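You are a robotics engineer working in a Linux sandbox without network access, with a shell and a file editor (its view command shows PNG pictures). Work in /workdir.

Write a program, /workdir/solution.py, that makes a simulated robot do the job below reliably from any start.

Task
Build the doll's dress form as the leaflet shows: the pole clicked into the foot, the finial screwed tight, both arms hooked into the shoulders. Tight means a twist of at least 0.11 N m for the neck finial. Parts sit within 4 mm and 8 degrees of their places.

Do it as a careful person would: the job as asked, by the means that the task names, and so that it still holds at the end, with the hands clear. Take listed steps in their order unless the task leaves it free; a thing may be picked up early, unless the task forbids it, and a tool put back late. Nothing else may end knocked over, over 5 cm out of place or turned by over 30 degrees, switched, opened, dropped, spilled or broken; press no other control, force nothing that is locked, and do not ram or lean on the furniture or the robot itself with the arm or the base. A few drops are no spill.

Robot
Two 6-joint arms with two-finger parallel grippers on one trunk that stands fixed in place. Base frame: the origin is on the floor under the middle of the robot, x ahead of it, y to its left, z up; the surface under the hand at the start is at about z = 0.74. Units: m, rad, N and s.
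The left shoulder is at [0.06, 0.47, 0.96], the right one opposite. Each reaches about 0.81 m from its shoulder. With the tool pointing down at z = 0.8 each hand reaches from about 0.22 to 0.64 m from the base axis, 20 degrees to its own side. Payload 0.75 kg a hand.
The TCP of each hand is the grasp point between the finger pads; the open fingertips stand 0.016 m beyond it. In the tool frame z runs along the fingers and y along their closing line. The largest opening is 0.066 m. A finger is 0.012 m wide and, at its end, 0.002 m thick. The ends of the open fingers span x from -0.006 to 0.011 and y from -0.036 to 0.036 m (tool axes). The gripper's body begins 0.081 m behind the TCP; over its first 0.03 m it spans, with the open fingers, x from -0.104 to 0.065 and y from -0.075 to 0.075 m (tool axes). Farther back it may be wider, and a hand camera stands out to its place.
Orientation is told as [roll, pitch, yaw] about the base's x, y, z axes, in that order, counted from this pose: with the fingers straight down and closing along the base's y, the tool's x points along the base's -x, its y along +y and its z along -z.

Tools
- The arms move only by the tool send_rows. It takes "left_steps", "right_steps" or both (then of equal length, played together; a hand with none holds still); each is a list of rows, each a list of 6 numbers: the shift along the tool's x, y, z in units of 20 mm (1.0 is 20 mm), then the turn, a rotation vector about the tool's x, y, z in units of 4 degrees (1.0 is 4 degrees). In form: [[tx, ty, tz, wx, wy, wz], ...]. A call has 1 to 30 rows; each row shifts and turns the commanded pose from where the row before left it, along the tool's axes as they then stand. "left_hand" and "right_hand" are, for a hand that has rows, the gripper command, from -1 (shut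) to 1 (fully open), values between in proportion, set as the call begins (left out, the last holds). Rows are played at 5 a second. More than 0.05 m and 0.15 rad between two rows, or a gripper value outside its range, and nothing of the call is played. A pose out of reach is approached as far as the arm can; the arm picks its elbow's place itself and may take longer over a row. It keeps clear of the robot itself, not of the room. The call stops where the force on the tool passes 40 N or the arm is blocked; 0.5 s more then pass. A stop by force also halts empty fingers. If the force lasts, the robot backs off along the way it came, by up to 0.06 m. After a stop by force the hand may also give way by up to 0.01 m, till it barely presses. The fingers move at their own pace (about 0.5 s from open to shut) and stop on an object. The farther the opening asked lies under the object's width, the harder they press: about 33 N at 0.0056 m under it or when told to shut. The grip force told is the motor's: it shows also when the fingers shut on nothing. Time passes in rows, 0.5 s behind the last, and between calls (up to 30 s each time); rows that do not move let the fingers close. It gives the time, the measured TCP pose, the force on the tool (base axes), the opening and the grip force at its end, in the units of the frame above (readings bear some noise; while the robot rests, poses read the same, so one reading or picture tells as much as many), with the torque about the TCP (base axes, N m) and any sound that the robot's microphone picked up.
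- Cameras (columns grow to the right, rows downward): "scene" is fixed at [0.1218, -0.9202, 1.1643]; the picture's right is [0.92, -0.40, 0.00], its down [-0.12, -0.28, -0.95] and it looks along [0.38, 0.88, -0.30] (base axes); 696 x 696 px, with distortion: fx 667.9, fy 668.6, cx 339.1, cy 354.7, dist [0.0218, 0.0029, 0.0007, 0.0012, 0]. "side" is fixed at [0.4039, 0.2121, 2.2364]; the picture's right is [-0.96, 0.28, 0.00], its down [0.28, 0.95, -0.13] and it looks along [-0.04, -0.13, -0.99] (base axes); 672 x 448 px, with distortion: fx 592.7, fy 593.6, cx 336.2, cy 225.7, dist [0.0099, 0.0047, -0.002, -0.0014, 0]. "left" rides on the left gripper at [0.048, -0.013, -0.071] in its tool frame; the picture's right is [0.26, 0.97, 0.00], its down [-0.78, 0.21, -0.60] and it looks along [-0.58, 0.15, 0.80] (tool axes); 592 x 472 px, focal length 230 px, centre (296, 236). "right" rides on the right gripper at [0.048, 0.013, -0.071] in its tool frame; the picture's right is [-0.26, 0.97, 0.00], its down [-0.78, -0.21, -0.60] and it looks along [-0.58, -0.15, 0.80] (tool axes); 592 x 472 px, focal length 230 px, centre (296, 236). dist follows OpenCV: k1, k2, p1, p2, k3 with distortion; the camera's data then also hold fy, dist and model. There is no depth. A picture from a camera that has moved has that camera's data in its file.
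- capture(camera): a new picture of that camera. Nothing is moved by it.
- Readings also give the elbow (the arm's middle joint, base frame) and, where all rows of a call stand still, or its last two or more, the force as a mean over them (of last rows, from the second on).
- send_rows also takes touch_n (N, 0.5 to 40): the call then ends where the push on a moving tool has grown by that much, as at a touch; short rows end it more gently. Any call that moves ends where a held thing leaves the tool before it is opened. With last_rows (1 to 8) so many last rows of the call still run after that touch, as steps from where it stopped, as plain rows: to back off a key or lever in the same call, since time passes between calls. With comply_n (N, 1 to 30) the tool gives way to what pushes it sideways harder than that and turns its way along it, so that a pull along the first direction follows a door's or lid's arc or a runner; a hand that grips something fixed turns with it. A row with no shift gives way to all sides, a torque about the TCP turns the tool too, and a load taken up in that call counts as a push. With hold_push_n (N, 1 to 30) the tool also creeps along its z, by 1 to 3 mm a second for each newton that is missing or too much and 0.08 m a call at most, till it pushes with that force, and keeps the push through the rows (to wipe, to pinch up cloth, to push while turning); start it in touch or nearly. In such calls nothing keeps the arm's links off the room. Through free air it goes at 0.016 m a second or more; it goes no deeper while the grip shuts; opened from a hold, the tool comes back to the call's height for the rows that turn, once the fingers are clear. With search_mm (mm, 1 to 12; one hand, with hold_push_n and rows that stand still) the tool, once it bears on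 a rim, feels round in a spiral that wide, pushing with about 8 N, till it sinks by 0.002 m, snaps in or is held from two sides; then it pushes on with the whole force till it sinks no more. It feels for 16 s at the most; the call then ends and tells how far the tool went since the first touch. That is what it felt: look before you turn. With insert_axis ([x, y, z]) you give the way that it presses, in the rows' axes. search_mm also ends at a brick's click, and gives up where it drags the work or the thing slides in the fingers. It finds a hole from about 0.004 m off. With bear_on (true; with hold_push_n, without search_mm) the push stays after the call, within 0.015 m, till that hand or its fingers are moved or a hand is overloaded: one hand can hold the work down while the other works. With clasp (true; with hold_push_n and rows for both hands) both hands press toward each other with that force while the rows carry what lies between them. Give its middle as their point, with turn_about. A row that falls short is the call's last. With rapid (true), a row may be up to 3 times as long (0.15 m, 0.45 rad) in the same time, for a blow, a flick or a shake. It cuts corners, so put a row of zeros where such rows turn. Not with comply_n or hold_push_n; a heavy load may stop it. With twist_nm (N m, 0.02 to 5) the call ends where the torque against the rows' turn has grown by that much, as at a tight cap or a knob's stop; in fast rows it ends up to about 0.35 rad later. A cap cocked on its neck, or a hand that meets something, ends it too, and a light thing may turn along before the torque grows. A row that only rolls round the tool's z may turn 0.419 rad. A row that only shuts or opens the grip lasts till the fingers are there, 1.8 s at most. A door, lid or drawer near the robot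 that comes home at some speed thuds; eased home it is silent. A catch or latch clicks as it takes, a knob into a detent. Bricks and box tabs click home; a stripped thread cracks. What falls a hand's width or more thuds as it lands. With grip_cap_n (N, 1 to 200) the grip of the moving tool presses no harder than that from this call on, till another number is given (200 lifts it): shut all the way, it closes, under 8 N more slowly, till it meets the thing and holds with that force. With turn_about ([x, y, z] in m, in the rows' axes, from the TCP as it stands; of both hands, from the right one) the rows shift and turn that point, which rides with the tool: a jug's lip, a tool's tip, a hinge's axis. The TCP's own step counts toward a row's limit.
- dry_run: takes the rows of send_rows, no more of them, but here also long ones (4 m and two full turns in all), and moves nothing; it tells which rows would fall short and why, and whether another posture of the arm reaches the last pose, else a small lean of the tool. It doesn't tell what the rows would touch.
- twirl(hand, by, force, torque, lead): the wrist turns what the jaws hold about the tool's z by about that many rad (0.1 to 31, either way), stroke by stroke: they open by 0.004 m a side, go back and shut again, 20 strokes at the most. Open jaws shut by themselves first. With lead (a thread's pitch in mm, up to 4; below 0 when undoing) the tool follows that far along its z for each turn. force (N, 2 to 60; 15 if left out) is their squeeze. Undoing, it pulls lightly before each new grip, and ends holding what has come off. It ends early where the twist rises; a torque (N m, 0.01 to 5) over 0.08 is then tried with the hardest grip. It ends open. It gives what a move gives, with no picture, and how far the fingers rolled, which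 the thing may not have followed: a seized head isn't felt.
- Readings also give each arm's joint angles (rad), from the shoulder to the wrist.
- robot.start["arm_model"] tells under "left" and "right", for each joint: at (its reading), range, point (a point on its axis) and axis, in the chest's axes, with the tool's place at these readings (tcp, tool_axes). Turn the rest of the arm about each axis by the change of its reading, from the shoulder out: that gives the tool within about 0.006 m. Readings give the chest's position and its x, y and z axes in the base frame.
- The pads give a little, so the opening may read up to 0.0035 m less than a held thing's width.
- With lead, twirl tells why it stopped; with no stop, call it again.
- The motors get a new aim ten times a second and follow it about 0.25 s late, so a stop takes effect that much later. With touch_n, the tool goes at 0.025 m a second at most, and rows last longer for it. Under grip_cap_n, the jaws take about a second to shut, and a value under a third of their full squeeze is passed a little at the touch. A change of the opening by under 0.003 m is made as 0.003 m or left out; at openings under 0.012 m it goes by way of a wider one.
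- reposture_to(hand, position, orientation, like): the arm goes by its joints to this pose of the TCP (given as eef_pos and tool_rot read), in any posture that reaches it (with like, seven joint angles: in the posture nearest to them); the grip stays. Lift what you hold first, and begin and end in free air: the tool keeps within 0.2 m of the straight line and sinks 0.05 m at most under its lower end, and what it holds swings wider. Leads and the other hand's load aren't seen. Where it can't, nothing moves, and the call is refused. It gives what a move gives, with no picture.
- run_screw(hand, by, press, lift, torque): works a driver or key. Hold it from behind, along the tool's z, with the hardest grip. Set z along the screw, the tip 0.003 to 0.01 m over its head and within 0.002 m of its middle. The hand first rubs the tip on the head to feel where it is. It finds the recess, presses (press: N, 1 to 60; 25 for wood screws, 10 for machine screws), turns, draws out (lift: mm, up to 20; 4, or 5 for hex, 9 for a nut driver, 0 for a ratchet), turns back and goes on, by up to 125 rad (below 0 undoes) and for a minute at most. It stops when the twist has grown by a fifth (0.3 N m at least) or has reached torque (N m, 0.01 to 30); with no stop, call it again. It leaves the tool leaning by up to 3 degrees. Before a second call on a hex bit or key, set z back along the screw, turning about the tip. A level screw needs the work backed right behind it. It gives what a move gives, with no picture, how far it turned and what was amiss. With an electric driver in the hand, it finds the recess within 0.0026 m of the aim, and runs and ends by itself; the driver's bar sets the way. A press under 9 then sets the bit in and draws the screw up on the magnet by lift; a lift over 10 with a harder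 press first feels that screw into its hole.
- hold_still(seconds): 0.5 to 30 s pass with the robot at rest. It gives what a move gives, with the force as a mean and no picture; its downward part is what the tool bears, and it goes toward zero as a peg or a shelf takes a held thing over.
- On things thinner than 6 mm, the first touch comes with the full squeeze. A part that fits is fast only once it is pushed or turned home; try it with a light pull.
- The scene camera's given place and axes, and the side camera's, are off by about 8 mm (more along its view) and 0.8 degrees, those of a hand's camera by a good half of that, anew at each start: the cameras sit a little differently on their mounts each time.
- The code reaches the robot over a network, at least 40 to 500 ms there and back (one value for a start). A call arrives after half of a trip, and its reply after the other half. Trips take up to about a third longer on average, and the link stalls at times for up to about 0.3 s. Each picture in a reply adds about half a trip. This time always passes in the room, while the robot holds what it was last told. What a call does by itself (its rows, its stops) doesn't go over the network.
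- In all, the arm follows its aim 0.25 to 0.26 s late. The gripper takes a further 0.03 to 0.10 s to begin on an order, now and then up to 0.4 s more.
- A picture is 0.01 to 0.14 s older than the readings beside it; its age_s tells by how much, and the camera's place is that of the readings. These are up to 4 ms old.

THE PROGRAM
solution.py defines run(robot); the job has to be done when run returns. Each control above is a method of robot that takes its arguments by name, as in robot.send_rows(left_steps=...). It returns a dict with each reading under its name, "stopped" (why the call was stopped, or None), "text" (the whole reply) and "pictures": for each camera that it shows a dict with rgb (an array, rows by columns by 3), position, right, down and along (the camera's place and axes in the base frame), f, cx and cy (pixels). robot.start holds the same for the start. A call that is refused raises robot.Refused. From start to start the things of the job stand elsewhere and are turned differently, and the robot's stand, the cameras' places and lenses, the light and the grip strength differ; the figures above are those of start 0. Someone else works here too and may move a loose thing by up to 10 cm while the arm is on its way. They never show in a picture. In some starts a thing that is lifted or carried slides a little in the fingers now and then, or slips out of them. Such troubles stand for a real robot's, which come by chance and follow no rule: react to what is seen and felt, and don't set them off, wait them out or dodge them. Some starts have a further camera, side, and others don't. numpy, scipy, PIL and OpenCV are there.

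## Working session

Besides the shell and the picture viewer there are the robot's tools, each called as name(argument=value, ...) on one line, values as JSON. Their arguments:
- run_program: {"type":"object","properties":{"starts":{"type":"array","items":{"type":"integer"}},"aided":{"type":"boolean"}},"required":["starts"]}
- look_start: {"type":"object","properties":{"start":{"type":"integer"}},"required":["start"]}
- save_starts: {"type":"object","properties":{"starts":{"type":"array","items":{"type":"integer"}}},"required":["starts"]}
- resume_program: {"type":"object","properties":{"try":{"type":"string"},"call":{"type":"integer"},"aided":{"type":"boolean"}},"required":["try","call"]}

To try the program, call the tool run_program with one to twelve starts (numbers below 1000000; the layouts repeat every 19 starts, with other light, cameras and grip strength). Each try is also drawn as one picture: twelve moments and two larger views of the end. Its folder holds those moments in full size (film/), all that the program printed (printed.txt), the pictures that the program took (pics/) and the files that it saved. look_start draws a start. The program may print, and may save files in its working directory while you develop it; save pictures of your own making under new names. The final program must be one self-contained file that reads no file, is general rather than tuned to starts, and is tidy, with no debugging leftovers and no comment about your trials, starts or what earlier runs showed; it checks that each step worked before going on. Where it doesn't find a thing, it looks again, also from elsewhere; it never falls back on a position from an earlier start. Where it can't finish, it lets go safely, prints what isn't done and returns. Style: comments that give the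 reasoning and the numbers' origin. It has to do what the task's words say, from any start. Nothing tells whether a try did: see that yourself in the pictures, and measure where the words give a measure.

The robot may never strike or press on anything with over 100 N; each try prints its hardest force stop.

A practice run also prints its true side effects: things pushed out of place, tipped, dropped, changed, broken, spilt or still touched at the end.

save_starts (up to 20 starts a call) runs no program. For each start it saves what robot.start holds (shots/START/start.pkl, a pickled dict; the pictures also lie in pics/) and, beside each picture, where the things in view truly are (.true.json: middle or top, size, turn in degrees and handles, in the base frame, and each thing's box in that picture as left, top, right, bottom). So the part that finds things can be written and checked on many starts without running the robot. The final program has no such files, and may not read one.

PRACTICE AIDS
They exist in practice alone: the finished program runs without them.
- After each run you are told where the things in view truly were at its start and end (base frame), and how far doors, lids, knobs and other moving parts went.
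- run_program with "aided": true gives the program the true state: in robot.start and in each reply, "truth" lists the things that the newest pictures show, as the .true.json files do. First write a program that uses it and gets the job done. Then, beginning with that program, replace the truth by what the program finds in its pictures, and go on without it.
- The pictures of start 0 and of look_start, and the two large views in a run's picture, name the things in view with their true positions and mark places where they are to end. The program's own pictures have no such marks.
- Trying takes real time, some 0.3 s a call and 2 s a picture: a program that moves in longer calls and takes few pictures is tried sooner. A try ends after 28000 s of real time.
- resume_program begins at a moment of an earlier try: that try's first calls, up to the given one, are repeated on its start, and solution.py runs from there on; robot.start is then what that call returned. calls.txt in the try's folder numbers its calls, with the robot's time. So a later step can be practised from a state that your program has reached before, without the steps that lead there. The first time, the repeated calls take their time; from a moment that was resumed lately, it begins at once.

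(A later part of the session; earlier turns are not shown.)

```bash
cd /workdir/dev; cat src/f_wchart.py src/g_move.py src/h_room.py
```

```text
# ---------------------------------------------------------------------------
# Finding things

TRAY, RIM = TABLE + 0.005, TABLE + 0.012       # the trays' floors and rims
STILL = 1e-6                                   # the spread of what a fit is to leave alone
CELL, CELLS = 0.004, (170, 365, 13)            # the space over the bench is charted in cubes
SPACE = (0.1, -0.64, TABLE + 0.008) + CELL * np.moveaxis(np.indices(CELLS), 0, -1)


def tally(views, points):
    votes = sum(view.votes(points.reshape(-1, 3)) for view in views)
    return dict(zip(COLOURS, votes.T.reshape(-1, *points.shape[:-1])))


def patches(mask, width, size=0):
    """The mask's patches of at least this width (odd) and size in cells, filled out to convex outlines."""
    mask = cv2.morphologyEx(mask.astype(np.uint8), cv2.MORPH_OPEN, np.ones((width, width)))
    hulls = map(cv2.convexHull, cv2.findContours(mask, cv2.RETR_EXTERNAL, cv2.CHAIN_APPROX_SIMPLE)[0])
    return cv2.fillPoly(0 * mask, [hull for hull in hulls if cv2.contourArea(hull) >= size], 1) > 0


def shrunk(mask, cells):
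    return cv2.erode(mask.astype(np.uint8), np.ones((2 * cells + 1,) * 2)) > 0


class Furnishing:
    """What stays put: the `area` where parts may lie, the `floor` there, `points` to keep off and the `wall`."""

    def __init__(self, views):
        ground = SPACE[:, :, 0]
        votes = tally(views, ground)
        total = sum(votes.values()) + 0.3
        mat = patches(votes["mat"] > 0.6 * total, 5)
        if mat.mean() < 0.1:
            raise Stuck("the cutting mat is not to be seen")
        mat = cv2.fillConvexPoly(mat.astype(np.uint8), cv2.convexHull(cv2.findNonZero(mat.astype(np.uint8))), 1) > 0
        paper = patches(mat & (votes["white"] > 0.35 * total), 5, 150)      # too large for the pole's collar
        trays = patches(mat & ~paper & (votes["mat"] < 0.5 * total), 41)
        self.area = shrunk(mat, 3) & shrunk(~paper, 4)
        self.floor = np.where(trays, TRAY, TABLE)
        points = [ground[trays & ~shrunk(trays, 1)] * (1, 1, 0) + RIM * Z]
        for y in np.nonzero(paper.any(0))[0][::3]:       # the leaflet is 0.265 m high and leans back by 20 degrees
            points.append(ground[paper[:, y].argmax(), y] + np.outer(np.arange(0, 0.27, 0.012), Z + 0.36 * X))
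        # A wall rises behind the border at the mat's left end. Sewing things lie beyond its right end.
        right, self.wall = ground[mat][:, 1].min(), ground[mat][:, 1].max() + 0.01
        points += [ground[::4, 0] * (1, 0, 0) + (0, right - 0.02, TABLE + z) for z in (0.02, 0.05, 0.08)]
        self.points = np.concatenate(points)

    def bears(self, point):
        return self.area[tuple(np.clip(np.rint((point[:2] - SPACE[0, 0, 0, :2]) / CELL).astype(int), 0, np.array(CELLS[:2]) - 1))]


def likely_poses(part, rest, filled, furnishing):
    """The few poses in which the part best fills the cells of its colour and leaves none around it."""
    cells = np.argwhere(furnishing.area & (filled[:, :, :5].max(2) > 0.25))
    low, high = part.shape.points.min(0), part.shape.points.max(0)
    probes = np.random.default_rng(0).uniform(low - 9 * MM, high + 9 * MM, (6000, 3))
    depth = distance(part.shape.solids, probes)
    inside, around = probes[depth < -1 * MM][:150], probes[(depth > 3 * MM) & (depth < 9 * MM)][:200]
    span = 360 if abs(rest[2, 2]) < 0.9 else 180 if part.period == 180 else 1
    strides, found = np.array([CELLS[1] * CELLS[2], CELLS[2], 1]), []
    for yaw in np.arange(0, span, min(15, 0.8 / norm(high - low))):      # steps that move its ends by 7 mm at most
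        T, score = pose(R=rot(yaw * DEG * Z)) @ rest, 0
        for sign, probes in ((1, inside), (-1, around)):
            steps = np.rint((apply(T, probes) + (TRAY - SPACE[0, 0, 0, 2]) * Z) / CELL).astype(int)
            steps = steps[(steps[:, 2] >= 0) & (steps[:, 2] < CELLS[2])]
            score = score + sign * filled.take((cells @ strides[:2])[:, None] + steps @ strides, mode="clip").mean(1)
        found += [(score[k], yaw, cells[k], T) for k in np.argsort(-score)[:150]]
    found.sort(key=lambda f: -f[0])
    best = []
    for score, yaw, cell, T in found:
        if len(best) == 7 or score < max(0.05, 0.4 * found[0][0]):
            break
        # Which way round a long thing lies is left to its edges to tell.
        if all(norm(cell - near) * CELL > 0.025 or span == 360 and abs(wrap(yaw - other, 360)) > 90
               for other, near, _ in best):
            best.append((yaw, cell, T))
    return [moved(T, np.r_[SPACE[x, y, 0, :2], furnishing.floor[x, y]]) for _, (x, y), T in best]


def fit_resting(part, T, views, shift, turn, solids, rough=False):
    """Fit a part that lies on the bench; a `rough` pose may be off in height and lean as well."""
    up, lying = np.abs(T[2, :3]) > 0.7, abs(T[2, 2]) < 0.9
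    lean = np.array([2.5, 2.5, 5]) * DEG * (1 if rough else 0.4) if lying else STILL
    spread = np.r_[np.where(up, (3 if rough else 1) * MM, shift * np.r_[1, 1, 1 + rough]), np.where(up, turn, lean)]
    T, support = fit(part.shape, T, views, spread, part.middle, solids=solids)
    if part.period == 90 and T[2, 2] > 0.9:
        T, support = fit(part.shape, squared(part, T, views), views, spread / 3, part.middle, solids=solids)
    return T, support


def find(parts, views, furnishing, solids):
    """Give each part the pose that the views bear out best, or None. `solids` are the things known already."""
    votes = tally(views, SPACE)
    # A cell is empty if a view sees mat or tray through it, and else of the colour that the views see there.
    doubt = 3 * (votes["mat"] + votes["tray"]) + 0.5
    free = np.repeat(furnishing.area[..., None], CELLS[2], 2)

    def take(taken):
        inside = np.zeros_like(free)
        inside[free] = np.concatenate([distance(taken, chunk) for chunk in np.array_split(SPACE[free], 100)]) < 3 * MM
        free[inside.any(2)] = False                      # and the cells above, which borrow the thing's colours

    free &= sum(votes[part.colour] for part in parts) > 0.1 * doubt
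    if len(solids):
        take(solids)
    for part in sorted(parts, key=lambda part: -part.width):
        filled = free * votes[part.colour] / (votes[part.colour] + doubt)
        fits = [fit_resting(part, T, views, 3 * MM, 5 * DEG, solids, rough=True)
                for rest in part.rests for T in likely_poses(part, rest, filled, furnishing)]
        part.pose, support = max(fits, key=lambda f: f[1], default=(None, 0))
        if support < 0.5:
            part.pose = None
        else:
            take(carried(part.pose, part.shape.solids))
            solids = np.r_[solids, carried(part.pose, part.shape.solids)]


# ---------------------------------------------------------------------------
# Moving the hands

OPEN = 0.066


def line(arm, start, goal, pace):
    """Joint angles along a straight way, or None if it leaves the arm's reach."""
    step = offset(start, goal)
    n = int(max(norm(step[:3]) / pace, norm(step[3:]) / (4 * pace))) + 1
    path = [arm.ik(moved(start, k * step[:3], k * step[3:])) for k in np.arange(1, n + 1) / n]
    return None if any(q is None for q in path) else path


def arc(arm, start, goal, pace):
    """Joint angles straight from one posture to another, easing off and in."""
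    a, b = arm.ik(start), arm.ik(goal)
    n = int(1.3 * max(norm(goal[:3, 3] - start[:3, 3]) / pace, np.abs(b - a).max() / (4 * pace))) + 1
    t = np.arange(1, n + 1) / n
    return list(a + np.outer(t - np.sin(2 * np.pi * t) / (4 * np.pi), b - a))


def backed(T, distance):
    return moved(T, -distance * T[:3, 2])


class Body:
    """Both arms, moved in terms of where their tools truly are."""

    def __init__(self, robot):
        self.robot = robot
        self.left, self.right = self.arms = [Arm(name, robot.start) for name in ("left", "right")]
        self.calibration = Calibration(self.arms)
        self.reply, self.sounds = robot.start, ""
        for arm in self.arms:
            self.regain(arm)

    def other(self, arm):
        return self.left if arm is self.right else self.right

    def hear(self, reply):
        self.reply = reply
        self.sounds += str(reply.get("heard", ""))
        for arm in self.arms:
            arm.read(reply)

    def picture(self, arm):
        return self.robot.capture(camera=arm.name)["pictures"][arm.name]

    def look(self, arm):
        """A new view, placed by the arm's own readings: their error then cancels for what that arm does."""
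        return View(self.picture(arm), arm.tool @ arm.mount, arm, self.arms)

    def send(self, arm, commands, gap=None, **options):
        """Lead the commanded pose through `commands`. False if the robot stopped on the way."""
        if gap is not None:
            options[arm.name + "_hand"] = float(np.clip(2 * gap / OPEN - 1, -1, 1))
        commands = collections.deque(commands)
        while commands:
            rows, T = [], arm.command
            while commands and len(rows) < 30:
                step = offset(T, commands[0])
                roll = np.abs(np.r_[step[:3], np.cross(step[3:], T[:3, 2])]).max() < 1e-8
                n = int(max(norm(step[:3]) / 0.048, norm(step[3:]) / (0.41 if roll else 0.145))) + 1     # a row's limits
                rows.append((np.r_[step[:3] @ T[:3, :3] / 0.02, step[3:] @ T[:3, :3] / (4 * DEG)] / n).round(6).tolist())
                T = commands.popleft() if n == 1 else moved(T, step[:3] / n, step[3:] / n)
            reply = self.robot.send_rows(**{arm.name + "_steps": rows}, **options)
            self.hear(reply)
            arm.command = T
            for hand in self.arms:
                if reply["stopped"] or hand.name + " hand out of reach" in reply["text"]:
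                    self.regain(hand)
            for hand in self.arms:
                if hand.held and hand.gap < 0.3 * hand.held.width:
                    raise Lost("the %s slipped out of the fingers" % hand.release().name)
            if reply["stopped"]:
                return False
        return True

    def regain(self, arm):
        """Name the commanded pose anew. Rows count from it, and it is unknown at the start and after a stop."""
        T = arm.lead(arm.q)
        M = T[:3, :3] @ DOWN
        angles = [np.arctan2(M[2, 1], M[2, 2]), -np.arcsin(M[2, 0]), np.arctan2(M[1, 0], M[0, 0])]
        try:
            self.hear(self.robot.reposture_to(hand=arm.name, position=T[:3, 3].tolist(),
                                              orientation=[float(a) for a in angles],
                                              like=np.insert(arm.q, 2, 0).tolist()))
        except self.robot.Refused:
            T = arm.told(arm.q)
        arm.command = T

    def follow(self, arm, path, free=True, **options):
        """Take the joints along `path`, each one's command leading by its friction."""
        commands, way, mark = [], np.zeros(6), arm.q + arm.bias
        for q in path:
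            going = np.abs(q - mark) > 1e-3
            way, mark = np.where(going, np.sign(q - mark), way), np.where(going, q, mark)
            commands.append(arm.lead(q - arm.bias, way))
        # Shoulder and elbow would creep on under their lead, so most of it is taken off once they are there.
        rest = arm.lead(path[-1] - arm.bias, way * (1, 0.3, 0.3, 1, 1, 1))
        done = self.send(arm, commands + [commands[-1]] * 2 + [rest], **options)
        if free and not done:
            raise Stuck("the %s hand was stopped on its way" % arm.name)
        if free:
            arm.droop = np.clip(0.9 * arm.droop + 0.3 * (path[-1] - arm.bias - arm.q) * np.abs(way), -0.01, 0.01)
        return done

    def press(self, arm, force, point):
        """Change the command so that a point of the tool, which bears on something, pushes with this force."""
        torque = arm.jacobian(arm.q, point)[:3].T @ (force + arm.force)
        return self.send(arm, [arm.told(arm.aim + 0.7 * torque / arm.STIFFNESS)] * 2)

    def glide(self, arm, goal, pace=0.02, **options):
        path = line(arm, arm.tool, goal, pace)
        if path is None:
            raise Stuck("a pose is out of reach")
        return self.follow(arm, path, **options)

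    def trim(self, arm, goal, point=np.zeros(3), across=0.8 * MM, up=2.5 * MM, turn=1 * DEG, tries=5):
        """Bring a point of the tool to its place at `goal` within these tolerances."""
        for left in range(tries, -1, -1):
            miss = offset(arm.tool @ pose(point), goal @ pose(point))
            if norm(miss[:2]) < across and abs(miss[2]) < up and norm(miss[3:]) < turn:
                return True
            if left:
                # The shoulder sticks most and does little but lift, so it stays out while the height will do.
                used = [0, 2, 3, 4, 5] if abs(miss[2]) < up else list(range(6))
                weight = 1 / np.r_[across, across, 2 * up, [turn] * 3]
                q = arm.q + arm.bias
                q[used] += np.linalg.lstsq(arm.jacobian(q, point)[:, used] * weight[:, None], miss * weight)[0]
                self.follow(arm, [q])
        return False

    def grip(self, arm, gap, force=200):
        self.send(arm, [arm.command] * (2 if force == 200 else 5), gap, grip_cap_n=force)

    def roll(self, arm, angle, step=0.4, **options):
        """Turn the last joint alone, which keeps the tool's axis exactly where it is."""
        turns = np.linspace(0, angle, 2 + int(abs(angle) / step))[1:]
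        return self.send(arm, [arm.command @ pose(R=rot(a * Z)) for a in turns], **options)


# ---------------------------------------------------------------------------
# The bench: what lies where, and ways through it

FOREARM = 0.045           # half the thickness of forearm and wrist


class Bench(Body):
    def __init__(self, robot):
        super().__init__(robot)
        self.parts = kit()
        self.foot, self.pole, *self.blocks, self.finial = self.parts[:-2]
        self.waist, self.shoulder, self.doll_arms = self.blocks[3], self.blocks[6], self.parts[-2:]
        self.built = {self.foot: np.eye(4)}              # the form so far, in the foot's frame
        self.furnishing = None

    def home(self, arm):
        return hand_pose((0.33, -0.3 * arm.side, 0.98), 25 * DEG * arm.side, 15 * DEG)

    def place_of(self, part):
        if part in self.built:
            return None if self.foot.pose is None else self.foot.pose @ self.built[part]
        return next((arm.tool @ part.pose for arm in self.arms if arm.held is part), part.pose)

    def things(self, but=()):
        return [(part, T) for part in self.parts if part not in but and (T := self.place_of(part)) is not None]

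    def solids(self, but=()):
        return np.concatenate([NO_SOLIDS] + [carried(T, part.shape.solids) for part, T in self.things(but)])

    def obstacles(self, but=()):
        """Points on all that the hands must keep off."""
        fixed = self.furnishing.points if self.furnishing else np.zeros((0, 3))
        return np.concatenate([apply(T, part.shape.points) for part, T in self.things(but)] + [fixed])

    def arm_points(self, arm, T):
        elbow, wrist = arm.frames(arm.ik(T))[1][2:4]
        forearm = np.linspace(elbow, wrist, 10)[:, None] + FOREARM * np.r_[np.eye(3), -np.eye(3)]
        return np.r_[apply(T, hand_shape(round(arm.gap / MM)).points), forearm.reshape(-1, 3)]

    def clearance(self, arm, poses, points, gap, load=None, tips=True, floor=True):
        """The least room that an arm, with a `load` (shape, pose in the tool), has at these poses.

        The fingers are known and placed best, so their room counts threefold.
        """
        shape = hand_shape(round(gap / MM), tips)
        if load:
            shape = Shape(parts=[(shape, np.eye(4)), load])
        room, wall = 0.1, self.furnishing.wall if self.furnishing else np.inf
        for T in poses:
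            if arm.ik(T) is None:
                return -1.0
            own, near = apply(T, shape.points), apply(inv(T), points)
            near = near[((near > shape.points.min(0) - abs(room)) & (near < shape.points.max(0) + abs(room))).all(1)]
            elbow, wrist = arm.frames(arm.ik(T))[1][2:4]
            share = np.clip((points - elbow) @ (wrist - elbow) / arm.lengths[1] ** 2, 0, 1)
            room = min(room, own[:, 2].min() - TRAY * floor, wall - max(own[:, 1].max(), wrist[1] + FOREARM),
                       np.maximum(own[:, 0] - 0.18, own[:, 2] - 0.84).min(),         # the robot's own stand
                       np.linalg.norm(points - elbow - np.outer(share, wrist - elbow), axis=1).min(initial=1) - FOREARM,
                       distance(shape.solids[6:], near).min(initial=1),
                       3 * distance(shape.solids[:6], near).min(initial=1))
        return room

    def travel(self, arm, goal, gap=None, may_ask=True):
        """Go to a pose through free air, by way of poses above and behind its ends if need be.

        With `may_ask`, the other hand is sent out of the way where it hinders.
        """
        if arm.ik(goal) is None:
            raise Stuck("a pose is out of reach")
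        other, start = self.other(arm), arm.tool
        load = arm.held and (arm.held.shape, arm.held.pose)
        if may_ask and self.clearance(arm, [goal], self.arm_points(other, other.tool), OPEN, load, floor=False) < 0.02:
            self.park(other)
        points = np.r_[self.obstacles([arm.held]), self.arm_points(other, other.tool)]

        def room(poses):
            return self.clearance(arm, poses, points, max(arm.gap, gap or 0), load)

        def ways_out(T):
            return [[]] + [[via] for via in (moved(T, 0.06 * Z), backed(T, 0.07), backed(moved(T, 0.07 * Z), 0.08),
                                             moved(T, 0.08 * level(arm.outward(T[:3, 3]) + np.pi)))
                           if arm.ease(via) > 0 and room([via]) > 0.015]

        need, best = min(0.02, 0.8 * room([start]), 0.8 * room([goal])), (-np.inf, None)
        routes = [[start] + a + middle + b + [goal] for middle in ([], [self.home(arm)])
                  for a in ways_out(start) for b in ways_out(goal)]
        for route in sorted(routes, key=len):
            legs = list(zip(route, route[1:]))
            least = room([arm.fk(q) for leg in legs for q in arc(arm, *leg, 0.025)])
            best = max(best, (least, legs), key=lambda b: b[0])
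            if least >= need:
                break
        if best[0] < 0.5 * need and may_ask:
            self.park(other)
            return self.travel(arm, goal, gap, False)
        if best[0] < min(need, 0.003):
            raise Stuck("no free way for the %s hand" % arm.name)
        return self.follow(arm, [q for leg in best[1] for q in arc(arm, *leg, 0.04)], gap=gap)

    def park(self, arm):
        if apart(arm.tool, self.home(arm)) > 0.02:
            self.travel(arm, self.home(arm), may_ask=False)

    def aimed(self, arm, target, azimuth, elevation, reach):
        """The pose from which the camera sees `target` clear above the fingertips."""
        T = hand_pose((0, 0, 0), azimuth, 75 * DEG - elevation)
        sight = level(azimuth) * np.cos(elevation) - Z * np.sin(elevation)
        return moved(T, target - reach * sight - (T @ arm.mount)[:3, 3])

    def watch(self, arm, target, elevation, azimuth=None, reach=0.16, busy=(), anew=False):
        """Bring this hand's camera to bear on a point, out of the way of the other hand at the poses `busy`.

        With `anew` it looks from another side than it does now.
        """
        if arm.held:
            raise Stuck("the %s hand is not free" % arm.name)
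        other = self.other(arm)
        points = np.concatenate([self.obstacles()] + [self.arm_points(other, T) for T in [other.tool, *busy]])
        azimuth = arm.outward(target) if azimuth is None else azimuth
        options = sorted(itertools.product((0, -20, 20, -40, 40, -60, 60), (0, 15, -15, 30), (0, 2, 4, 7, 11)),
                         key=lambda o: abs(o[0]) / 10 + abs(o[1]) / 5 + o[2])
        for turn, rise, further in options:
            T = self.aimed(arm, target, azimuth + turn * DEG, elevation + rise * DEG, reach + further * 0.01)
            if anew and T[:3, 1] @ arm.tool[:3, 1] > np.cos(35 * DEG):
                continue
            if arm.ease(T) > 0.1 and self.clearance(arm, [T], points, OPEN) > 0.025:
                if apart(arm.tool, T) > 0.015 or arm.gap < 0.06:
                    self.travel(arm, T, OPEN, may_ask=False)
                return
        raise Stuck("no place to look from")
```

```bash
cd /workdir/dev; cat src/i_search.py src/j_hand.py
```

```text
# ---------------------------------------------------------------------------
# Keeping track of the parts

# Poses (x, y, z, azimuth, tilt) from which the left hand, and mirrored the right, sees its half of the bench.
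# They also bend the wrist in different ways, which the calibration needs.
SURVEY = [(.44, .22, .98, 10, 0), (.42, .38, .95, 20, -20), (.3, .45, .92, 10, 25), (.24, .3, .99, 0, -5),
          (.33, .16, .9, -70, 20), (.4, .16, .9, -40, -15)]


class Watcher(Bench):
    def survey(self):
        """Look the whole bench over with both hands, and find all that is not built in yet."""
        shots = []
        if not self.furnishing:
            shots = [(arm, self.robot.start["pictures"][arm.name], self.robot.start) for arm in self.arms]
            for arm, picture, _ in shots:
                self.calibration.locate(arm, picture)
        for arm in self.arms:
            for x, y, z, azimuth, tilt in SURVEY:
                T = hand_pose((x, -y * arm.side, z), -azimuth * DEG * arm.side, tilt * DEG)
                if self.clearance(arm, [T], self.obstacles(), OPEN) > 0.03:
                    self.travel(arm, T, OPEN)
                    shots.append((arm, self.picture(arm), self.reply))
                    self.calibration.locate(arm, shots[-1][1])
            self.park(arm)
        now, views = self.reply, []
        for arm, picture, then in shots:                 # once more, now that the calibration has settled
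            self.hear(then)
            views.append(View(picture, self.calibration.locate(arm, picture), arm, self.arms))
        self.hear(now)
        if min(map(self.calibration.count, self.arms)) < 5:
            raise Stuck("the mat's ruling is not to be seen")
        self.furnishing = self.furnishing or Furnishing(views)
        self.spot([part for part in self.parts if part not in self.built or self.pole not in self.built], views)

    def spot(self, parts, views):
        find(parts, views, self.furnishing, self.solids(parts))

    def search(self, part):
        """Find a loose part again: around its last place, and failing that all over the bench."""
        if part.pose is not None:
            place, views = apply(part.pose, part.middle) * (1, 1, 0) + TRAY * Z, []
            arm = min(self.arms, key=lambda arm: norm(place - arm.shoulder))
            self.park(self.other(arm))
            for turn, elevation in ((-35, 60), (0, 80), (35, 60)):
                with contextlib.suppress(Stuck):
                    self.watch(arm, place, elevation * DEG, arm.outward(place) + turn * DEG, 0.26)
                    views.append(self.look(arm))
            part.pose = None
            if len(views) > 1:
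                self.spot([part], views)
        if part.pose is None:
            self.survey()
        if part.pose is None:
            raise Stuck("the %s is nowhere to be seen" % part.name)

    def refit(self, part, views):
        """Better the pose of a part that lies on the bench."""
        for shift in 3 * MM, 7 * MM:
            T, support = fit_resting(part, part.pose, views, shift, 4 * DEG, self.solids([part]))
            if support > 0.5:
                part.pose = T
                return
        raise Lost("the %s has moved" % part.name)

    def refit_form(self, views, shift=1.5 * MM, turned=False, datum=None):
        """Better the pose of the form, by all of it or by one part. It may have `turned` by any angle."""
        parts, fits = [datum] if datum else list(self.built), []
        shape = Shape(parts=[(part.shape, self.built[part]) for part in parts])
        turn, angles = 2 * DEG if datum else STILL, [[0], [0]]
        if turned and any(part.period == 180 for part in parts):     # only the oval blocks show that
            turn, angles = 5 * DEG, [(0, -12, 12), range(-84, 96, 12)]
        for wide, tries in zip((shift, 3 * shift), angles):
            fits += [fit(shape, moved(self.foot.pose, turn=a * DEG * Z), views, [wide, wide, MM, STILL, STILL, turn],
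                         solids=self.solids(parts)) for a in tries]
            T, support = max(fits, key=lambda f: f[1])
            if support > 0.5:
                break
        if support < 0.35:
            raise Lost("the form has moved")
        self.foot.pose = T

    def seated(self, part, seat, views):
        """Whether the views show the part at this place of the form, within the task's 4 mm and 8 degrees."""
        T = self.foot.pose @ seat
        # Its lower edge is left out, since the top of the block below would pass for it.
        seen, support = fit(part.shape.above(1 * MM), T, views, [1.5 * MM] * 3 + [1.5 * DEG] * 2 + [3 * DEG],
                            part.middle, solids=self.solids([part]))
        miss = offset(T @ pose(part.middle), seen @ pose(part.middle))
        return support > 0.32 and norm(miss[:3]) < 4 * MM and norm(miss[3:]) < 8 * DEG


# ---------------------------------------------------------------------------
# Taking parts up and letting them go

PAD, TIPS = 9 * MM, 16.5 * MM      # so far beyond the TCP the pads bear and the fingers end
CORNER = TIPS * Z + 5 * MM * X     # of the fingertips, on the camera's side
HOVER = 0.06 * Z
AROUND = np.arange(0, 360, 30) * DEG


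# A way for a part: its poses as it comes in and as it is let go, how good that is (0 to 1), and its seat in the form.
Way = collections.namedtuple("Way", "entry end merit seat", defaults=(1, None))
# Its worth is the least ease of the arm on that way, less for want of room, for a wide swing and by the way's merit.
Plan = collections.namedtuple("Plan", "worth arm grasp way gap", defaults=(0, None, None, None, None))
POOR, GOOD = 0.06, 0.15


def grasps(part, place):
    """Poses of the tool, in the part's frame, in which it can take the part lying at that place."""
    floor = apply(place, part.shape.points)[:, 2].min()
    body = hand_shape(round(part.width / MM)).solids[6:]
    for azimuth, tilt in itertools.product(part.sides, range(0, 91, 5)):
        T = backed(hand_pose(part.grip_point, azimuth * DEG, tilt * DEG), PAD) @ pose(R=rot(part.flip * Z))
        lowest = apply(place @ T, FINGER[-1])[:, 2].min()
        T = moved(T, max(0, floor + 1.5 * MM - lowest) * place[2, :3])           # the tips stay above the floor
        if (place @ T)[2, 2] < -0.2 and distance(body, apply(inv(T), part.shape.points)).min() > 0.015:
            yield T


def giving(way, grasp):
    """The tool's poses as it brings a part along this way and draws back."""
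    poses = [moved(way.entry @ grasp, k * (way.end - way.entry)[:3, 3]) for k in (1, 0.6, 0.3, 0)]
    return poses + [backed(poses[0], 0.05)]


def finger_room(T, gap, points):
    near = apply(inv(T), points[np.linalg.norm(points - T[:3, 3], axis=1) < 0.15])
    return distance(hand_shape(round(gap / MM)).solids[:6], near).min(initial=1)


class Handler(Watcher):
    def opening(self, part):
        return min(OPEN, part.width + 0.02)

    def plan(self, part, place, ways):
        """The best hand, grasp and way for a part that lies at this place."""
        options, best = [], Plan()
        for arm, grasp in itertools.product(self.arms, list(grasps(part, place))):
            T = place @ grasp
            ease = min(arm.ease(T), arm.ease(moved(T, HOVER)), 0.5)
            for way in ways if ease > 0 else ():
                least = min(ease, arm.ease(way.entry @ grasp), arm.ease(way.end @ grasp))
                if least > 0:
                    swing = np.abs(arm.ik(T) - arm.ik(way.entry @ grasp)).max()
                    options.append(Plan(way.merit * least / (1 + swing ** 2 / 10), arm, grasp, way))
        points = self.obstacles([part])
        for worth, arm, grasp, way, _ in sorted(options, key=lambda plan: -plan.worth):
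            if worth <= best.worth:
                break
            # The fingers open less where little room is. They are wedges, so grazing a rim does no harm.
            for gap in self.opening(part), part.width + 7 * MM:
                tips = finger_room(place @ grasp, gap, points)
                if tips > 10 * MM:
                    break
            worth *= min(1, (tips + 6 * MM) / 0.012)
            taking = [moved(place @ grasp, k * HOVER) for k in (0, 0.5)]
            for poses, width in (giving(way, grasp), part.width + 6 * MM), (taking, gap):
                if worth > best.worth:
                    worth *= min(1, self.clearance(arm, poses, points, width, tips=False) / 0.012)
            if worth > best.worth:
                best = Plan(worth, arm, grasp, way, gap)
        return best

    def free_places(self, part, like):
        """Poses, in no order, in which the part could lie on the bench as it does at `like`, with room around it."""
        random, cells = np.random.default_rng(0), np.argwhere(self.furnishing.area)
        points, rest = self.obstacles([part]), max(part.rests, key=lambda rest: rest[2, :3] @ like[2, :3])
        for x, y in random.permutation(cells)[:1500]:
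            T = pose(SPACE[x, y, 0] * (1, 1, 0) + self.furnishing.floor[x, y] * Z, rot(random.uniform(0, 2 * np.pi) * Z))
            T = T @ rest
            if (any(0.3 < norm(T[:3, 3] - arm.shoulder) < 0.6 for arm in self.arms)
                    and all(map(self.furnishing.bears, apply(T, part.shape.points[::5])))
                    and distance(part.shape.solids, apply(inv(T), points)).min() > 0.015):
                yield T

    def pull_clear(self, part):
        """Draw a flat block away from what it lies against, with the shut fingertips in its hole."""
        points, outline = self.obstacles([part]), apply(part.pose, part.shape.points)

        def room(shift):
            return np.linalg.norm((outline + shift)[:, None, :2] - points[:, :2], axis=2).min()

        def hold(azimuth):                               # leaning, since only a corner of the tips fits the hole
            return hand_pose(apply(part.pose, (part.height - 0.005) * Z), azimuth, 30 * DEG) @ pose(-CORNER)

        def worth(arm, azimuth):
            poses = [moved(hold(azimuth), step) for step in (HOVER, 0, shift, shift + HOVER)]
            return min(*map(arm.ease, poses), 10 * self.clearance(arm, poses, points, 0, tips=False))

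        shift = max((0.025 * level(a) for a in AROUND), key=lambda s: room(s / 2) + room(s))
        arm, azimuth = max(itertools.product(self.arms, AROUND), key=lambda option: worth(*option))
        self.travel(arm, moved(hold(azimuth), HOVER), OPEN)
        self.refit(part, [self.look(arm)])
        T = hold(azimuth)
        self.glide(arm, moved(T, 0.015 * Z), 0.012, gap=0)
        self.trim(arm, moved(T, 0.012 * Z), CORNER, turn=2 * DEG)
        self.glide(arm, T, 0.004, free=False)
        self.glide(arm, moved(T, shift + 0.6 * (arm.tool - T)[2, 3] * Z), 0.004, free=False)      # hardly pressing
        self.glide(arm, moved(arm.tool, HOVER), 0.015)
        part.pose = moved(part.pose, 0.7 * shift)
        self.search(part)

    def prepare(self, part, ways):
        """Plan a part's way. Where it lies ill for that, it is first drawn clear or laid down elsewhere."""
        points = self.obstacles([part])
        if part.flat and all(finger_room(part.pose @ grasp, part.width + 7 * MM, points) < 1.5 * MM
                             for grasp in grasps(part, part.pose)):
            self.pull_clear(part)
        direct = self.plan(part, part.pose, ways)
        if direct.worth > POOR:
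            return direct
        worth, first = 1.5 * direct.worth, None
        for T in itertools.islice(self.free_places(part, part.pose), 80):
            onward = self.plan(part, T, ways)
            if onward.worth > worth:
                there = self.plan(part, part.pose, [Way(moved(T, HOVER), T)])
                if there.worth > worth:
                    worth, first = min(onward.worth, there.worth), there
            if worth > GOOD:
                break
        if first:
            self.pick(part, first)
            self.put(first.arm, first.way.end)
            direct = self.plan(part, part.pose, ways)
        if not direct.worth:
            raise Stuck("no hand can bring the %s to its place" % part.name)
        return direct

    def pick(self, part, plan):
        arm, grasp = plan.arm, plan.grasp
        self.travel(arm, moved(part.pose @ grasp, HOVER), plan.gap)
        self.refit(part, [self.look(arm)])               # someone may have moved it meanwhile
        goal = part.pose @ grasp
        self.glide(arm, moved(goal, HOVER * 0.6))
        self.trim(arm, moved(goal, HOVER * 0.6), across=1 * MM, up=5 * MM, turn=2 * DEG)
        self.glide(arm, moved(goal, 3 * MM * Z), 0.008, free=False)
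        if (arm.tool - goal)[2, 3] > 7 * MM or arm.force[2] > 15:       # a finger has landed on something
            if part.flat:
                self.glide(arm, moved(goal, HOVER), 0.015)
                self.pull_clear(part)
            raise Lost("the fingers do not get round the %s" % part.name)
        self.trim(arm, goal, across=1 * MM, up=1 * MM)
        self.grip(arm, 0)
        if abs(arm.gap + 2 * MM - part.width) > 4 * MM:  # the pads give by about 2 mm
            raise Lost("the %s was missed" % part.name)
        arm.held, part.source, part.pose = part, part.pose, inv(arm.tool) @ part.pose
        self.glide(arm, moved(goal, HOVER), 0.015)

    def let_go(self, arm, gap=None):
        part = arm.release()
        self.grip(arm, gap or self.opening(part))

    def put(self, arm, place):
        """Lay a held part on the bench."""
        part = arm.held
        self.travel(arm, moved(place, HOVER) @ inv(part.pose))
        self.check_hold(arm, self.look(arm))
        self.glide(arm, moved(place, 4 * MM * Z) @ inv(part.pose), 0.012)
        self.glide(arm, place @ inv(part.pose), 0.004, free=False)
        self.let_go(arm)
        part.pose = pose(np.r_[part.pose[:2, 3], place[2, 3]], place[:3, :3])
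        self.glide(arm, moved(arm.tool, HOVER), 0.015)

    def put_back(self, arm):
        """Lay a held part where it came from, or else anywhere that the hand can set it as it holds it."""
        part, points = arm.held, self.obstacles([arm.held])
        for T in itertools.chain([part.source], self.free_places(part, part.source)):
            poses = [moved(T, k * HOVER) @ inv(part.pose) for k in (0, 1)]
            if min(map(arm.ease, poses)) > 0.03 and self.clearance(arm, poses, points, arm.gap, tips=False) > 5 * MM:
                return self.put(arm, T)
        raise Stuck("there is no place to put the %s down" % part.name)

    def refit_held(self, arm, views, slack):
        """Better the pose of a held part. It can slide along the pads and swing about their closing line."""
        part = arm.held
        closing = np.abs(part.pose[1, :3]) ** 2
        spread = slack * np.r_[2 - closing, 1.5 + 2 * closing] * np.repeat([MM, DEG], 3)
        return fit(part.shape, part.pose, views, spread, part.grip_point, arm, self.solids([part]))

    def check_hold(self, arm, view):
        """See how far a part has slid in the fingers. False if it doesn't show there."""
        T, support = max((self.refit_held(arm, [view], slack) for slack in (1, 2, 4)), key=lambda f: f[1])
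        if support > 0.4:
            arm.held.pose = T
        return support > 0.4

    def compare(self, arm, datum=None, step_aside=None):
        """See a held part and the form from both hands, and better where each is against the other.

        `step_aside` takes the other hand to a second place to look from, which tells depth.
        """
        own, far, part = self.look(arm), [self.look(self.other(arm))], arm.held
        if not self.check_hold(arm, own):
            raise Lost("the %s has shifted in the fingers" % part.name)
        if step_aside:
            with contextlib.suppress(Stuck):
                step_aside()
                far.append(self.look(self.other(arm)))
        # The arms' readings disagree by a few millimetres, so the far views are set right by the part itself.
        place = arm.tool @ part.pose
        seen, _ = fit(part.shape, place, far, [2 * MM] * 3 + [STILL] * 3, solids=self.solids([part]))
        for view in far:
            view.camera = moved(view.camera, (place - seen)[:3, 3])
        part.pose, _ = self.refit_held(arm, [own] + far, 0.7)
        self.refit_form([own] + far, datum=datum)
```

```bash
cd /workdir/dev; cat src/k_job.py
```

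```text
# ---------------------------------------------------------------------------
# The job. Heights are over the foot's underside.

POLE_SEAT = 0.009                          # the pole's end, once it has clicked
COLLAR = 0.032                             # the collar's top, on which the blocks stack
TIP = POLE_SEAT + 0.2575                   # the top of the pole's stud
BALL, BALL_WIDTH = 0.0223, 0.0214           # the finial's ball: its middle over the finial's underside
AJAR = 0.044                               # fingers so far open pass the finial's base
TIGHT, IDLE = 0.11, 0.03                   # N m: the task's twist, and what the wrist's own friction reads as
WORK_SPOT = np.array([0.34, 0.07])         # both hands reach the form's top here, the left one from above
STROKE, SHORT = 5.4, 0.45                  # rad: the last joint's travel less a margin, and a short stroke
PITCH = 1 * MM                             # of the stud's thread
SKEW = 2.5 * DEG                           # blocks have play on the pole, and the finial drags them clockwise by this
SLOT, STRAP = 0.0261, 0.112                # a slot from the pole; the hook's underside in a doll arm's frame
# Let go, a doll arm swings in about its slot's edge till the tab's play is used up.
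SWING = nudged(np.eye(4), np.r_[0, 0, 0, -5 * DEG * Y], np.array([0.033, 0, STRAP]))
ASIDE = [(0, 0), (0, 0), (0, 2), (0, -2), (2, 0), (-2, 0), (0, 0)]      # after two misses the aim is varied


class Job(Handler):
    def __init__(self, robot):
        super().__init__(robot)
        self.fast = set()                                # the pole once it has clicked, the finial once it is tight
        self.doubted = None                              # the part of a step that did not end well
        self.look_on = None                              # takes the free hand to where it sees a part go in

    def place(self, seat, height=0.0):
        """A place in the form, raised by `height`, in the base frame."""
        return moved(self.foot.pose @ seat, height * Z)

    def bring(self, arm, height):
        """The tool's pose that holds its part so high over that part's seat."""
        return self.place(arm.held.seat, height) @ inv(arm.held.pose)

    def fetch(self, part, seats, entry, sight, drops=(0,)):
        """Take a part and bring it to the offset `entry` from one of its `seats`, with the other hand looking on.

        `sight` tells for that hand the point, elevation, azimuth and distance of its look.
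        The part is let go `drops` above its seat, the lower the better.
        """
        plan = self.prepare(part, [Way(self.place(seat) @ pose(entry), self.place(seat, drop), 1 / (1 + 40 * drop), seat)
                                   for seat in seats for drop in drops])
        arm, helper, part.seat = plan.arm, self.other(plan.arm), plan.way.seat
        self.pick(part, plan)
        self.travel(arm, plan.way.entry @ inv(part.pose))
        self.look_on = functools.partial(self.watch, helper, *sight(helper),
                                         busy=[plan.way.entry @ plan.grasp, plan.way.end @ plan.grasp])
        self.look_on()
        self.check_hold(arm, self.look(arm))             # while there is still room under it
        planned, now = (self.clearance(arm, giving(plan.way, grasp), self.obstacles([part]), arm.gap, tips=False)
                        for grasp in (plan.grasp, inv(part.pose)))
        if now < min(4 * MM, planned - 4 * MM):
            raise Stuck("the %s has slid too far in the fingers" % part.name)
        return arm, (plan.way.end - self.place(part.seat))[2, 3]

    def enter(self, arm, rim, depth, play, datum=None):
        """Lower a held part over or into what it meets at `rim` above its seat, till it is `depth` past that.

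        `play` is how well it has to be aimed, and `datum` the part of the form that counts, if not all of it.
        """
        part = arm.held
        for misses, aside in enumerate(ASIDE):
            self.glide(arm, self.bring(arm, rim + 0.007), 0.008)
            # A hand that holds a block sees the form too, and with the other hand's view that tells depth.
            plain = part in self.blocks + [self.finial] and not misses
            self.compare(arm, datum, None if plain else functools.partial(self.look_on, anew=True))
            shift = play * self.place(part.seat)[:3, :2] @ aside
            self.trim(arm, moved(self.bring(arm, rim + 0.004), shift), apply(part.pose, part.end), play, tries=7)
            for past in sorted({4 * MM, depth}):         # a miss shows after 4 mm, before it presses hard
                self.glide(arm, moved(self.bring(arm, rim - past - 0.005), shift), 0.005, free=False)
                if datum:                                # a hook's lever would hide a miss from the readings
                    self.compare(arm, datum)
                if apply(inv(self.place(part.seat)) @ arm.tool @ part.pose, part.end)[2] - part.end[2] > rim - past:
                    break
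            else:
                return
            self.glide(arm, moved(arm.tool, 0.008 * Z), 0.006, free=False)
        raise Stuck("the %s does not go in" % part.name)

    def leave(self, arm, gap=None):
        """Let a part go, draw back and see that it sits."""
        part = arm.held
        self.let_go(arm, gap)
        self.glide(arm, backed(arm.tool, 0.06), 0.015)
        if not self.seated(part, part.seat, [self.look(hand) for hand in self.arms]):
            raise Lost("the %s is not in its place" % part.name)
        self.built[part] = part.seat

    def stand_pole(self, pole):
        # The foot looks the same from four sides. Its x is taken across the robot, so the form will face it.
        self.foot.pose = max((self.foot.pose @ turn for turn in self.foot.turns), key=lambda T: T[1, 0])
        rim = self.foot.height - POLE_SEAT
        arm, _ = self.fetch(pole, [moved(turn, POLE_SEAT * Z) for turn in pole.turns], (rim + 0.03) * Z,
                            lambda helper: (apply(self.foot.pose, 0.04 * Z), 30 * DEG, None, 0.16))
        self.enter(arm, rim, 0.008, 0.7 * MM)
        self.glide(arm, self.bring(arm, 0), 0.004, free=False)
        self.let_go(arm)
        self.built[pole] = pose(POLE_SEAT * Z)

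    def click_pole(self, pole):
        """Press the pole home with a grip just over its collar, where a push cannot cock it."""
        holds = [(arm, backed(self.foot.pose @ turn @ hand_pose(0.05 * Z, 0, 60 * DEG), PAD))
                 for arm in self.arms for turn in pole.turns]
        arm, hold = max(holds, key=lambda h: min(h[0].ease(h[1]), 0.4) - apart(h[0].tool, h[1]))
        if apart(arm.tool, hold) > 0.15:
            self.travel(arm, backed(hold, 0.04), self.opening(pole))
        self.glide(arm, hold)
        self.trim(arm, hold, across=1 * MM)
        self.grip(arm, 0)
        if not 0.5 * pole.width < arm.gap < 1.2 * pole.width:
            raise Lost("the pole was missed")
        relaxed = arm.command
        for push in (6, 10, 14, 18, 21, 24, 27, 30, 32, 32):      # up to 24 N are needed, and friction takes some
            if "snap" in self.sounds or not self.press(arm, -push * Z, PAD * Z):
                break
        self.send(arm, [relaxed] * 3)
        if "snap" not in self.sounds:
            raise Stuck("the pole did not click")
        self.fast.add(pole)
        self.draw_near(arm)

    def draw_near(self, arm):
        """Slide the foot, by its pole, as close to the work spot as the things around it allow."""
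        here, radius = self.foot.pose[:2, 3], self.foot.shape.points[:, 0].max()
        points = self.obstacles([self.foot, self.pole])[:, :2]

        def room(spot):
            return np.linalg.norm(np.linspace(here, spot, 8)[:, None] - points, axis=2).min() - radius

        spots = here + 0.005 * np.array(list(itertools.product(range(-44, 5), range(-20, 21))))
        spot = next(spot for spot in sorted(spots, key=lambda spot: norm(spot - WORK_SPOT))
                    if self.furnishing.bears(spot - (0.6 * radius, 0)) and room(spot) >= min(0.012, room(here))
                    or norm(spot - here) < MM)
        start = arm.tool
        goal = moved(start, np.r_[spot - here, 0])
        self.park(self.other(arm))
        self.glide(arm, goal, 0.008, free=False)
        lag = (goal - arm.tool)[:3, 3] * (1, 1, 0)       # the foot's friction holds the soft arm back
        self.glide(arm, moved(goal, 0.8 * lag), 0.008, free=False)
        self.glide(arm, moved(start, (arm.tool - start)[:3, 3] * (1, 1, 0)), free=False)
        step = offset(start, arm.tool)
        self.foot.pose = moved(self.foot.pose, step[:3] * (1, 1, 0), step[5] * Z)
        self.grip(arm, 0.04)
        self.glide(arm, backed(arm.tool, 0.06))
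        self.refit_form([self.look(arm)], 3 * MM)

    def top_sight(self, helper):
        return apply(self.foot.pose, (TIP + 0.01) * Z), 15 * DEG, helper.side * 35 * DEG, 0.15

    def seat_of(self, part):
        below = self.blocks[:self.parts.index(part) - 2]
        return pose((COLLAR + sum(block.height for block in below)) * Z)

    def thread(self, block):
        rim = TIP - self.seat_of(block)[2, 3]
        arm, drop = self.fetch(block, [self.seat_of(block) @ turn for turn in block.turns], (rim + 0.025) * Z,
                               self.top_sight, (0, 0.012, 0.024, 0.036))
        # The stud is 13.5 mm long and the chamfer under it 4 mm; below these the square pole is in the hole.
        self.enter(arm, rim, 0.02, 0.8 * MM)
        block.seat = moved(block.seat, turn=SKEW * Z)
        self.glide(arm, self.bring(arm, drop), 0.01, free=False)
        self.leave(arm)

    def cap(self, finial):
        """Set the finial on the stud, where it rests 6 mm above the neck."""
        start = moved(self.seat_of(finial), 0.006 * Z)
        rim = TIP - start[2, 3]
        arm, _ = self.fetch(finial, [start @ turn for turn in finial.turns[::2]], (rim + 0.025) * Z, self.top_sight)
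        self.enter(arm, rim, 0.004, 0.6 * MM)
        self.leave(arm)

    def from_above(self, part, height, roll):
        """The left hand's pose straight down on the form, with its pads so high on a part and this last joint angle."""
        q = self.left.ik(hand_pose(apply(self.place_of(part), (height + PAD) * Z), 0, 0))
        if q is None:
            raise Stuck("the top of the form is out of reach")
        return self.left.fk(np.r_[q[:5], roll + self.left.bias[5]])

    def reach_down(self, part, height, roll, gap):
        """Bring the left hand's fingers down round the form's top."""
        self.travel(self.left, self.from_above(self.finial, 0.05, roll), gap, may_ask=False)
        self.refit_form([self.look(self.left)])
        self.trim(self.left, self.from_above(self.finial, 0.05, roll), across=1.5 * MM, up=5 * MM, turn=2 * DEG, tries=3)
        self.glide(self.left, self.from_above(part, height, roll), 0.008)

    def take_hold(self, part, height, roll, width, force=200):
        self.trim(self.left, self.from_above(part, height, roll), PAD * Z, up=1.5 * MM, turn=2 * DEG, tries=3)
        self.grip(self.left, 0, force)
        if abs(self.left.gap + 2 * MM - width) > 4 * MM:
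            raise Lost("the %s was missed" % part.name)

    def rise(self):
        self.glide(self.left, self.from_above(self.finial, 0.05, self.left.q[5]), 0.012)

    def pin_foot(self):
        """Hold the form down with the right hand's fingertips on its foot. A grip on a block would twist that
        block on the pole, and wedge the stack so that the finial felt tight too soon."""
        right, points, gap = self.right, self.obstacles([self.foot]), 0.05
        holds = [backed(hand_pose(apply(self.foot.pose, 0.012 * Z) - 0.045 * level(azimuth), azimuth, tilt), TIPS)
                 for azimuth in np.arange(30, 131, 10) * DEG for tilt in np.arange(40, 51, 5) * DEG]
        hold = max(holds, key=lambda T: min(right.ease(T) / 10, self.clearance(right, [T], points, gap, tips=False)))
        self.travel(right, backed(moved(hold, 0.015 * Z), 0.04), gap)
        self.glide(right, moved(hold, 0.008 * Z), 0.01)
        self.trim(right, moved(hold, 0.008 * Z), across=1.5 * MM, turn=2 * DEG)
        self.glide(right, moved(hold, -0.002 * Z), 0.004, free=False)
        bend = right.jacobian(right.q, TIPS * Z)[:3].T @ (-18 * Z) / right.STIFFNESS
        self.follow(right, [right.q + right.bias + k * bend for k in (0.3, 0.6, 1)], free=False)

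    def tighten(self, finial):
        """Screw the finial down by its ball, with the left hand.

        It runs free for six turns and stiffly for half a turn more, up to a hard stop. There pads at 30 N slip
        at 0.25 to 0.45 N m, well over what is asked and under what harms the thread. A slipping ball rolls out
        of the fingers, so they go by short steps in the last turn, and take hold anew for each stiff step.
        """
        left, right = self.arms
        self.pin_foot()
        self.reach_down(finial, BALL, STROKE / 2, AJAR)
        home, stiff, gap = self.seat_of(finial)[2, 3], 0, 0
        for _ in range(50):
            self.take_hold(finial, BALL, STROKE / 2, BALL_WIDTH, 30)
            gap, height, twist = max(gap, left.gap), self.built[finial][2, 3], 0
            last_turn = height < home + PITCH            # earlier than that, a twist is not from the neck
            for angle in [SHORT / 2] * 2 if stiff else [SHORT] * 12 if last_turn else [STROKE / 4] * 4:
                self.roll(left, angle, 0.25)
                twist, slipped = max(twist, self.reply["left_torque"][2] - IDLE), left.gap < gap - 1 * MM
                if slipped or twist > 0.75 * TIGHT and not stiff:
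                    break
            self.built[finial] = pose(max(home, height - PITCH * (STROKE / 2 - left.q[5]) / (2 * np.pi)) * Z)
            self.grip(left, AJAR)
            if last_turn and twist > TIGHT:
                stiff += 3 if twist > 3 * TIGHT else 1   # so much twist comes from the stop alone
                if stiff >= 10:                          # steps for the half turn and for what the pads slip
                    break
            if slipped:                                  # that may have pushed the form aside
                self.rise()
                self.reach_down(finial, BALL, STROKE / 2, AJAR)
            else:
                self.roll(left, left.aim[5] - STROKE / 2)
        else:
            raise Stuck("the finial does not get tight")
        self.rise()
        self.glide(right, moved(right.tool, 0.012 * Z), 0.006, free=False)
        self.glide(right, backed(right.tool, 0.05))
        self.watch(right, *self.top_sight(right))
        views = [self.look(left), self.look(right)]
        self.refit_form(views, turned=True)
        if not self.seated(finial, self.seat_of(finial), views):
            raise Stuck("the finial is not down on the neck")
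        self.built[finial] = self.seat_of(finial)
        self.fast.add(finial)

    def turn_left(self, seat, facing):
        """How far the form has to turn clockwise till a doll arm's seat lies toward `facing`."""
        return (heading(-self.place(seat)[:3, 0]) - facing + 12 * DEG) % (2 * np.pi) - 12 * DEG

    def turn_form(self, seat, facing):
        """Turn the form by its shoulder block, the way that tightens the finial.

        It is lifted a little for that, since the foot's friction would twist the blocks round the pole.
        """
        left, block, end = self.left, self.shoulder, self.left.limits[5, 1] - 0.1
        height = block.grip_point[2]
        for _ in range(5):
            angle = self.turn_left(seat, facing)
            if angle < 12 * DEG:
                return
            self.park(self.right)
            # Of the two holds across the oval, take the one that leaves the last joint the longer way.
            across = (inv(self.from_above(block, height, 0)) @ self.place_of(block))[:2, 1]
            roll = end - (end - np.arctan2(across[0], across[1])) % np.pi
            self.reach_down(block, height, roll, OPEN)
            self.take_hold(block, height, roll, block.width)
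            standing = left.tool[2, 3]
            self.glide(left, moved(left.tool, 0.007 * Z), 0.002, free=False)
            self.roll(left, min(angle, roll + end), 0.12)
            self.glide(left, moved(left.tool, (standing - left.tool[2, 3]) * Z), 0.002, free=False)
            self.foot.pose = moved(self.foot.pose, turn=(left.q[5] - roll) * Z)
            self.grip(left, OPEN)
            self.rise()
            self.watch(left, apply(self.foot.pose, 0.235 * Z), 45 * DEG, -85 * DEG, 0.14)
            self.refit_form([self.look(left)], 3 * MM, turned=True)
        raise Stuck("the form does not turn")

    def hook(self, part):
        """Hook a doll arm in. It lies on its side, so the form is turned till the right hand can serve it as it is."""
        shoulder, facing = self.built[self.shoulder], 0 if part.pose[2, 1] > 0 else np.pi
        seats = [shoulder @ turn @ pose((-SLOT - part.end[0], 0, self.shoulder.height - STRAP))
                 for turn in self.shoulder.turns]
        taken = [self.built[other] for other in self.doll_arms if other in self.built]
        seat = min((S for S in seats if all(apart(S, T) > 0.1 for T in taken)), key=lambda S: self.turn_left(S, facing))
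        self.turn_form(seat, facing)
        rim = STRAP - part.end[2]
        arm, _ = self.fetch(part, [seat], (-0.02, 0, rim + 0.01),
                            lambda helper: (apply(self.place(seat, rim), part.end), 45 * DEG, -85 * DEG, 0.12))
        self.compare(arm, self.shoulder)                 # one finger is to pass between the arm and the chest
        self.enter(arm, rim, 0.004, 0.4 * MM, self.shoulder)
        self.glide(arm, self.bring(arm, 0.001), 0.004, free=False)
        part.seat = seat @ SWING
        self.leave(arm, part.width + 15 * MM)            # wide enough that the finger doesn't drag it askew

    def steps_left(self):
        """What is still to do, in the leaflet's order."""
        steps = ([(self.stand_pole, self.pole, self.built), (self.click_pole, self.pole, self.fast)]
                 + [(self.thread, block, self.built) for block in self.blocks]
                 + [(self.cap, self.finial, self.built), (self.tighten, self.finial, self.fast)]
                 + [(self.hook, part, self.built) for part in self.doll_arms])
        return [(step, part) for step, part, done in steps if part not in done]

    def free_hands(self):
        """Put back what is held, open the fingers and draw both hands away."""
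        for arm in sorted(self.arms, key=lambda arm: -arm.tool[2, 3]):
            with contextlib.suppress(Stuck):
                if arm.held:
                    self.put_back(arm)
                self.grip(arm, min(OPEN, arm.gap + 0.02))
                if self.clearance(arm, [arm.tool], self.obstacles(), arm.gap) < 0.03:
                    self.glide(arm, backed(arm.tool, 0.05), 0.015)
        for arm in self.arms:
            with contextlib.suppress(Stuck):
                self.park(arm)

    def take_stock(self):
        """See where the form stands, and which of its loose parts truly sit in it."""
        if self.pole not in self.built:
            return self.search(self.foot)
        views = []
        for arm in self.arms:                            # from further off than anyone would move the form
            self.watch(arm, apply(self.foot.pose, 0.13 * Z), 25 * DEG, arm.side * 70 * DEG, 0.28)
            views.append(self.look(arm))
        try:
            self.refit_form(views, 4 * MM, turned=True)
        except Lost:
            self.find_form(views)
        for part in {max(self.built, key=self.parts.index), *self.doll_arms} & (set(self.built) - self.fast):
            part.seat, part.pose = self.built.pop(part), None
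        for _, part in self.steps_left():
            if part.seat is not None and part not in self.built and self.seated(part, part.seat, views):
                self.built[part] = part.seat

    def find_form(self, views):
        before = self.foot.pose
        self.spot([self.foot], views)
        self.foot.pose, found = before, self.foot.pose
        if found is None:
            raise Stuck("the form is nowhere to be seen")
        self.foot.pose = pose(found[:3, 3], before[:3, :3])
        self.refit_form(views, 3 * MM, turned=True)

    def build(self):
        """Work through the steps. After any trouble, and at the end, see afresh how things stand."""
        self.survey()
        for attempt in range(16):
            try:
                if attempt or self.foot.pose is None:
                    self.free_hands()
                    self.take_stock()
                if not self.steps_left():
                    return
                while self.steps_left():
                    step, part = self.steps_left()[0]
                    if part not in self.built and (part.pose is None or part is self.doubted):
                        self.search(part)
                    self.doubted = part
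                    step(part)
                    self.doubted = None
            except Stuck as trouble:
                print("Trouble: %s." % trouble)


def run(robot):
    job = Job(robot)
    try:
        job.build()
    except (Stuck, robot.Refused) as trouble:
        print("Giving up: %s." % trouble)
    job.free_hands()
    for step, part in job.steps_left():
        print("Not done: %s (%s)." % (step.__name__.replace("_", " "), part.name))
```

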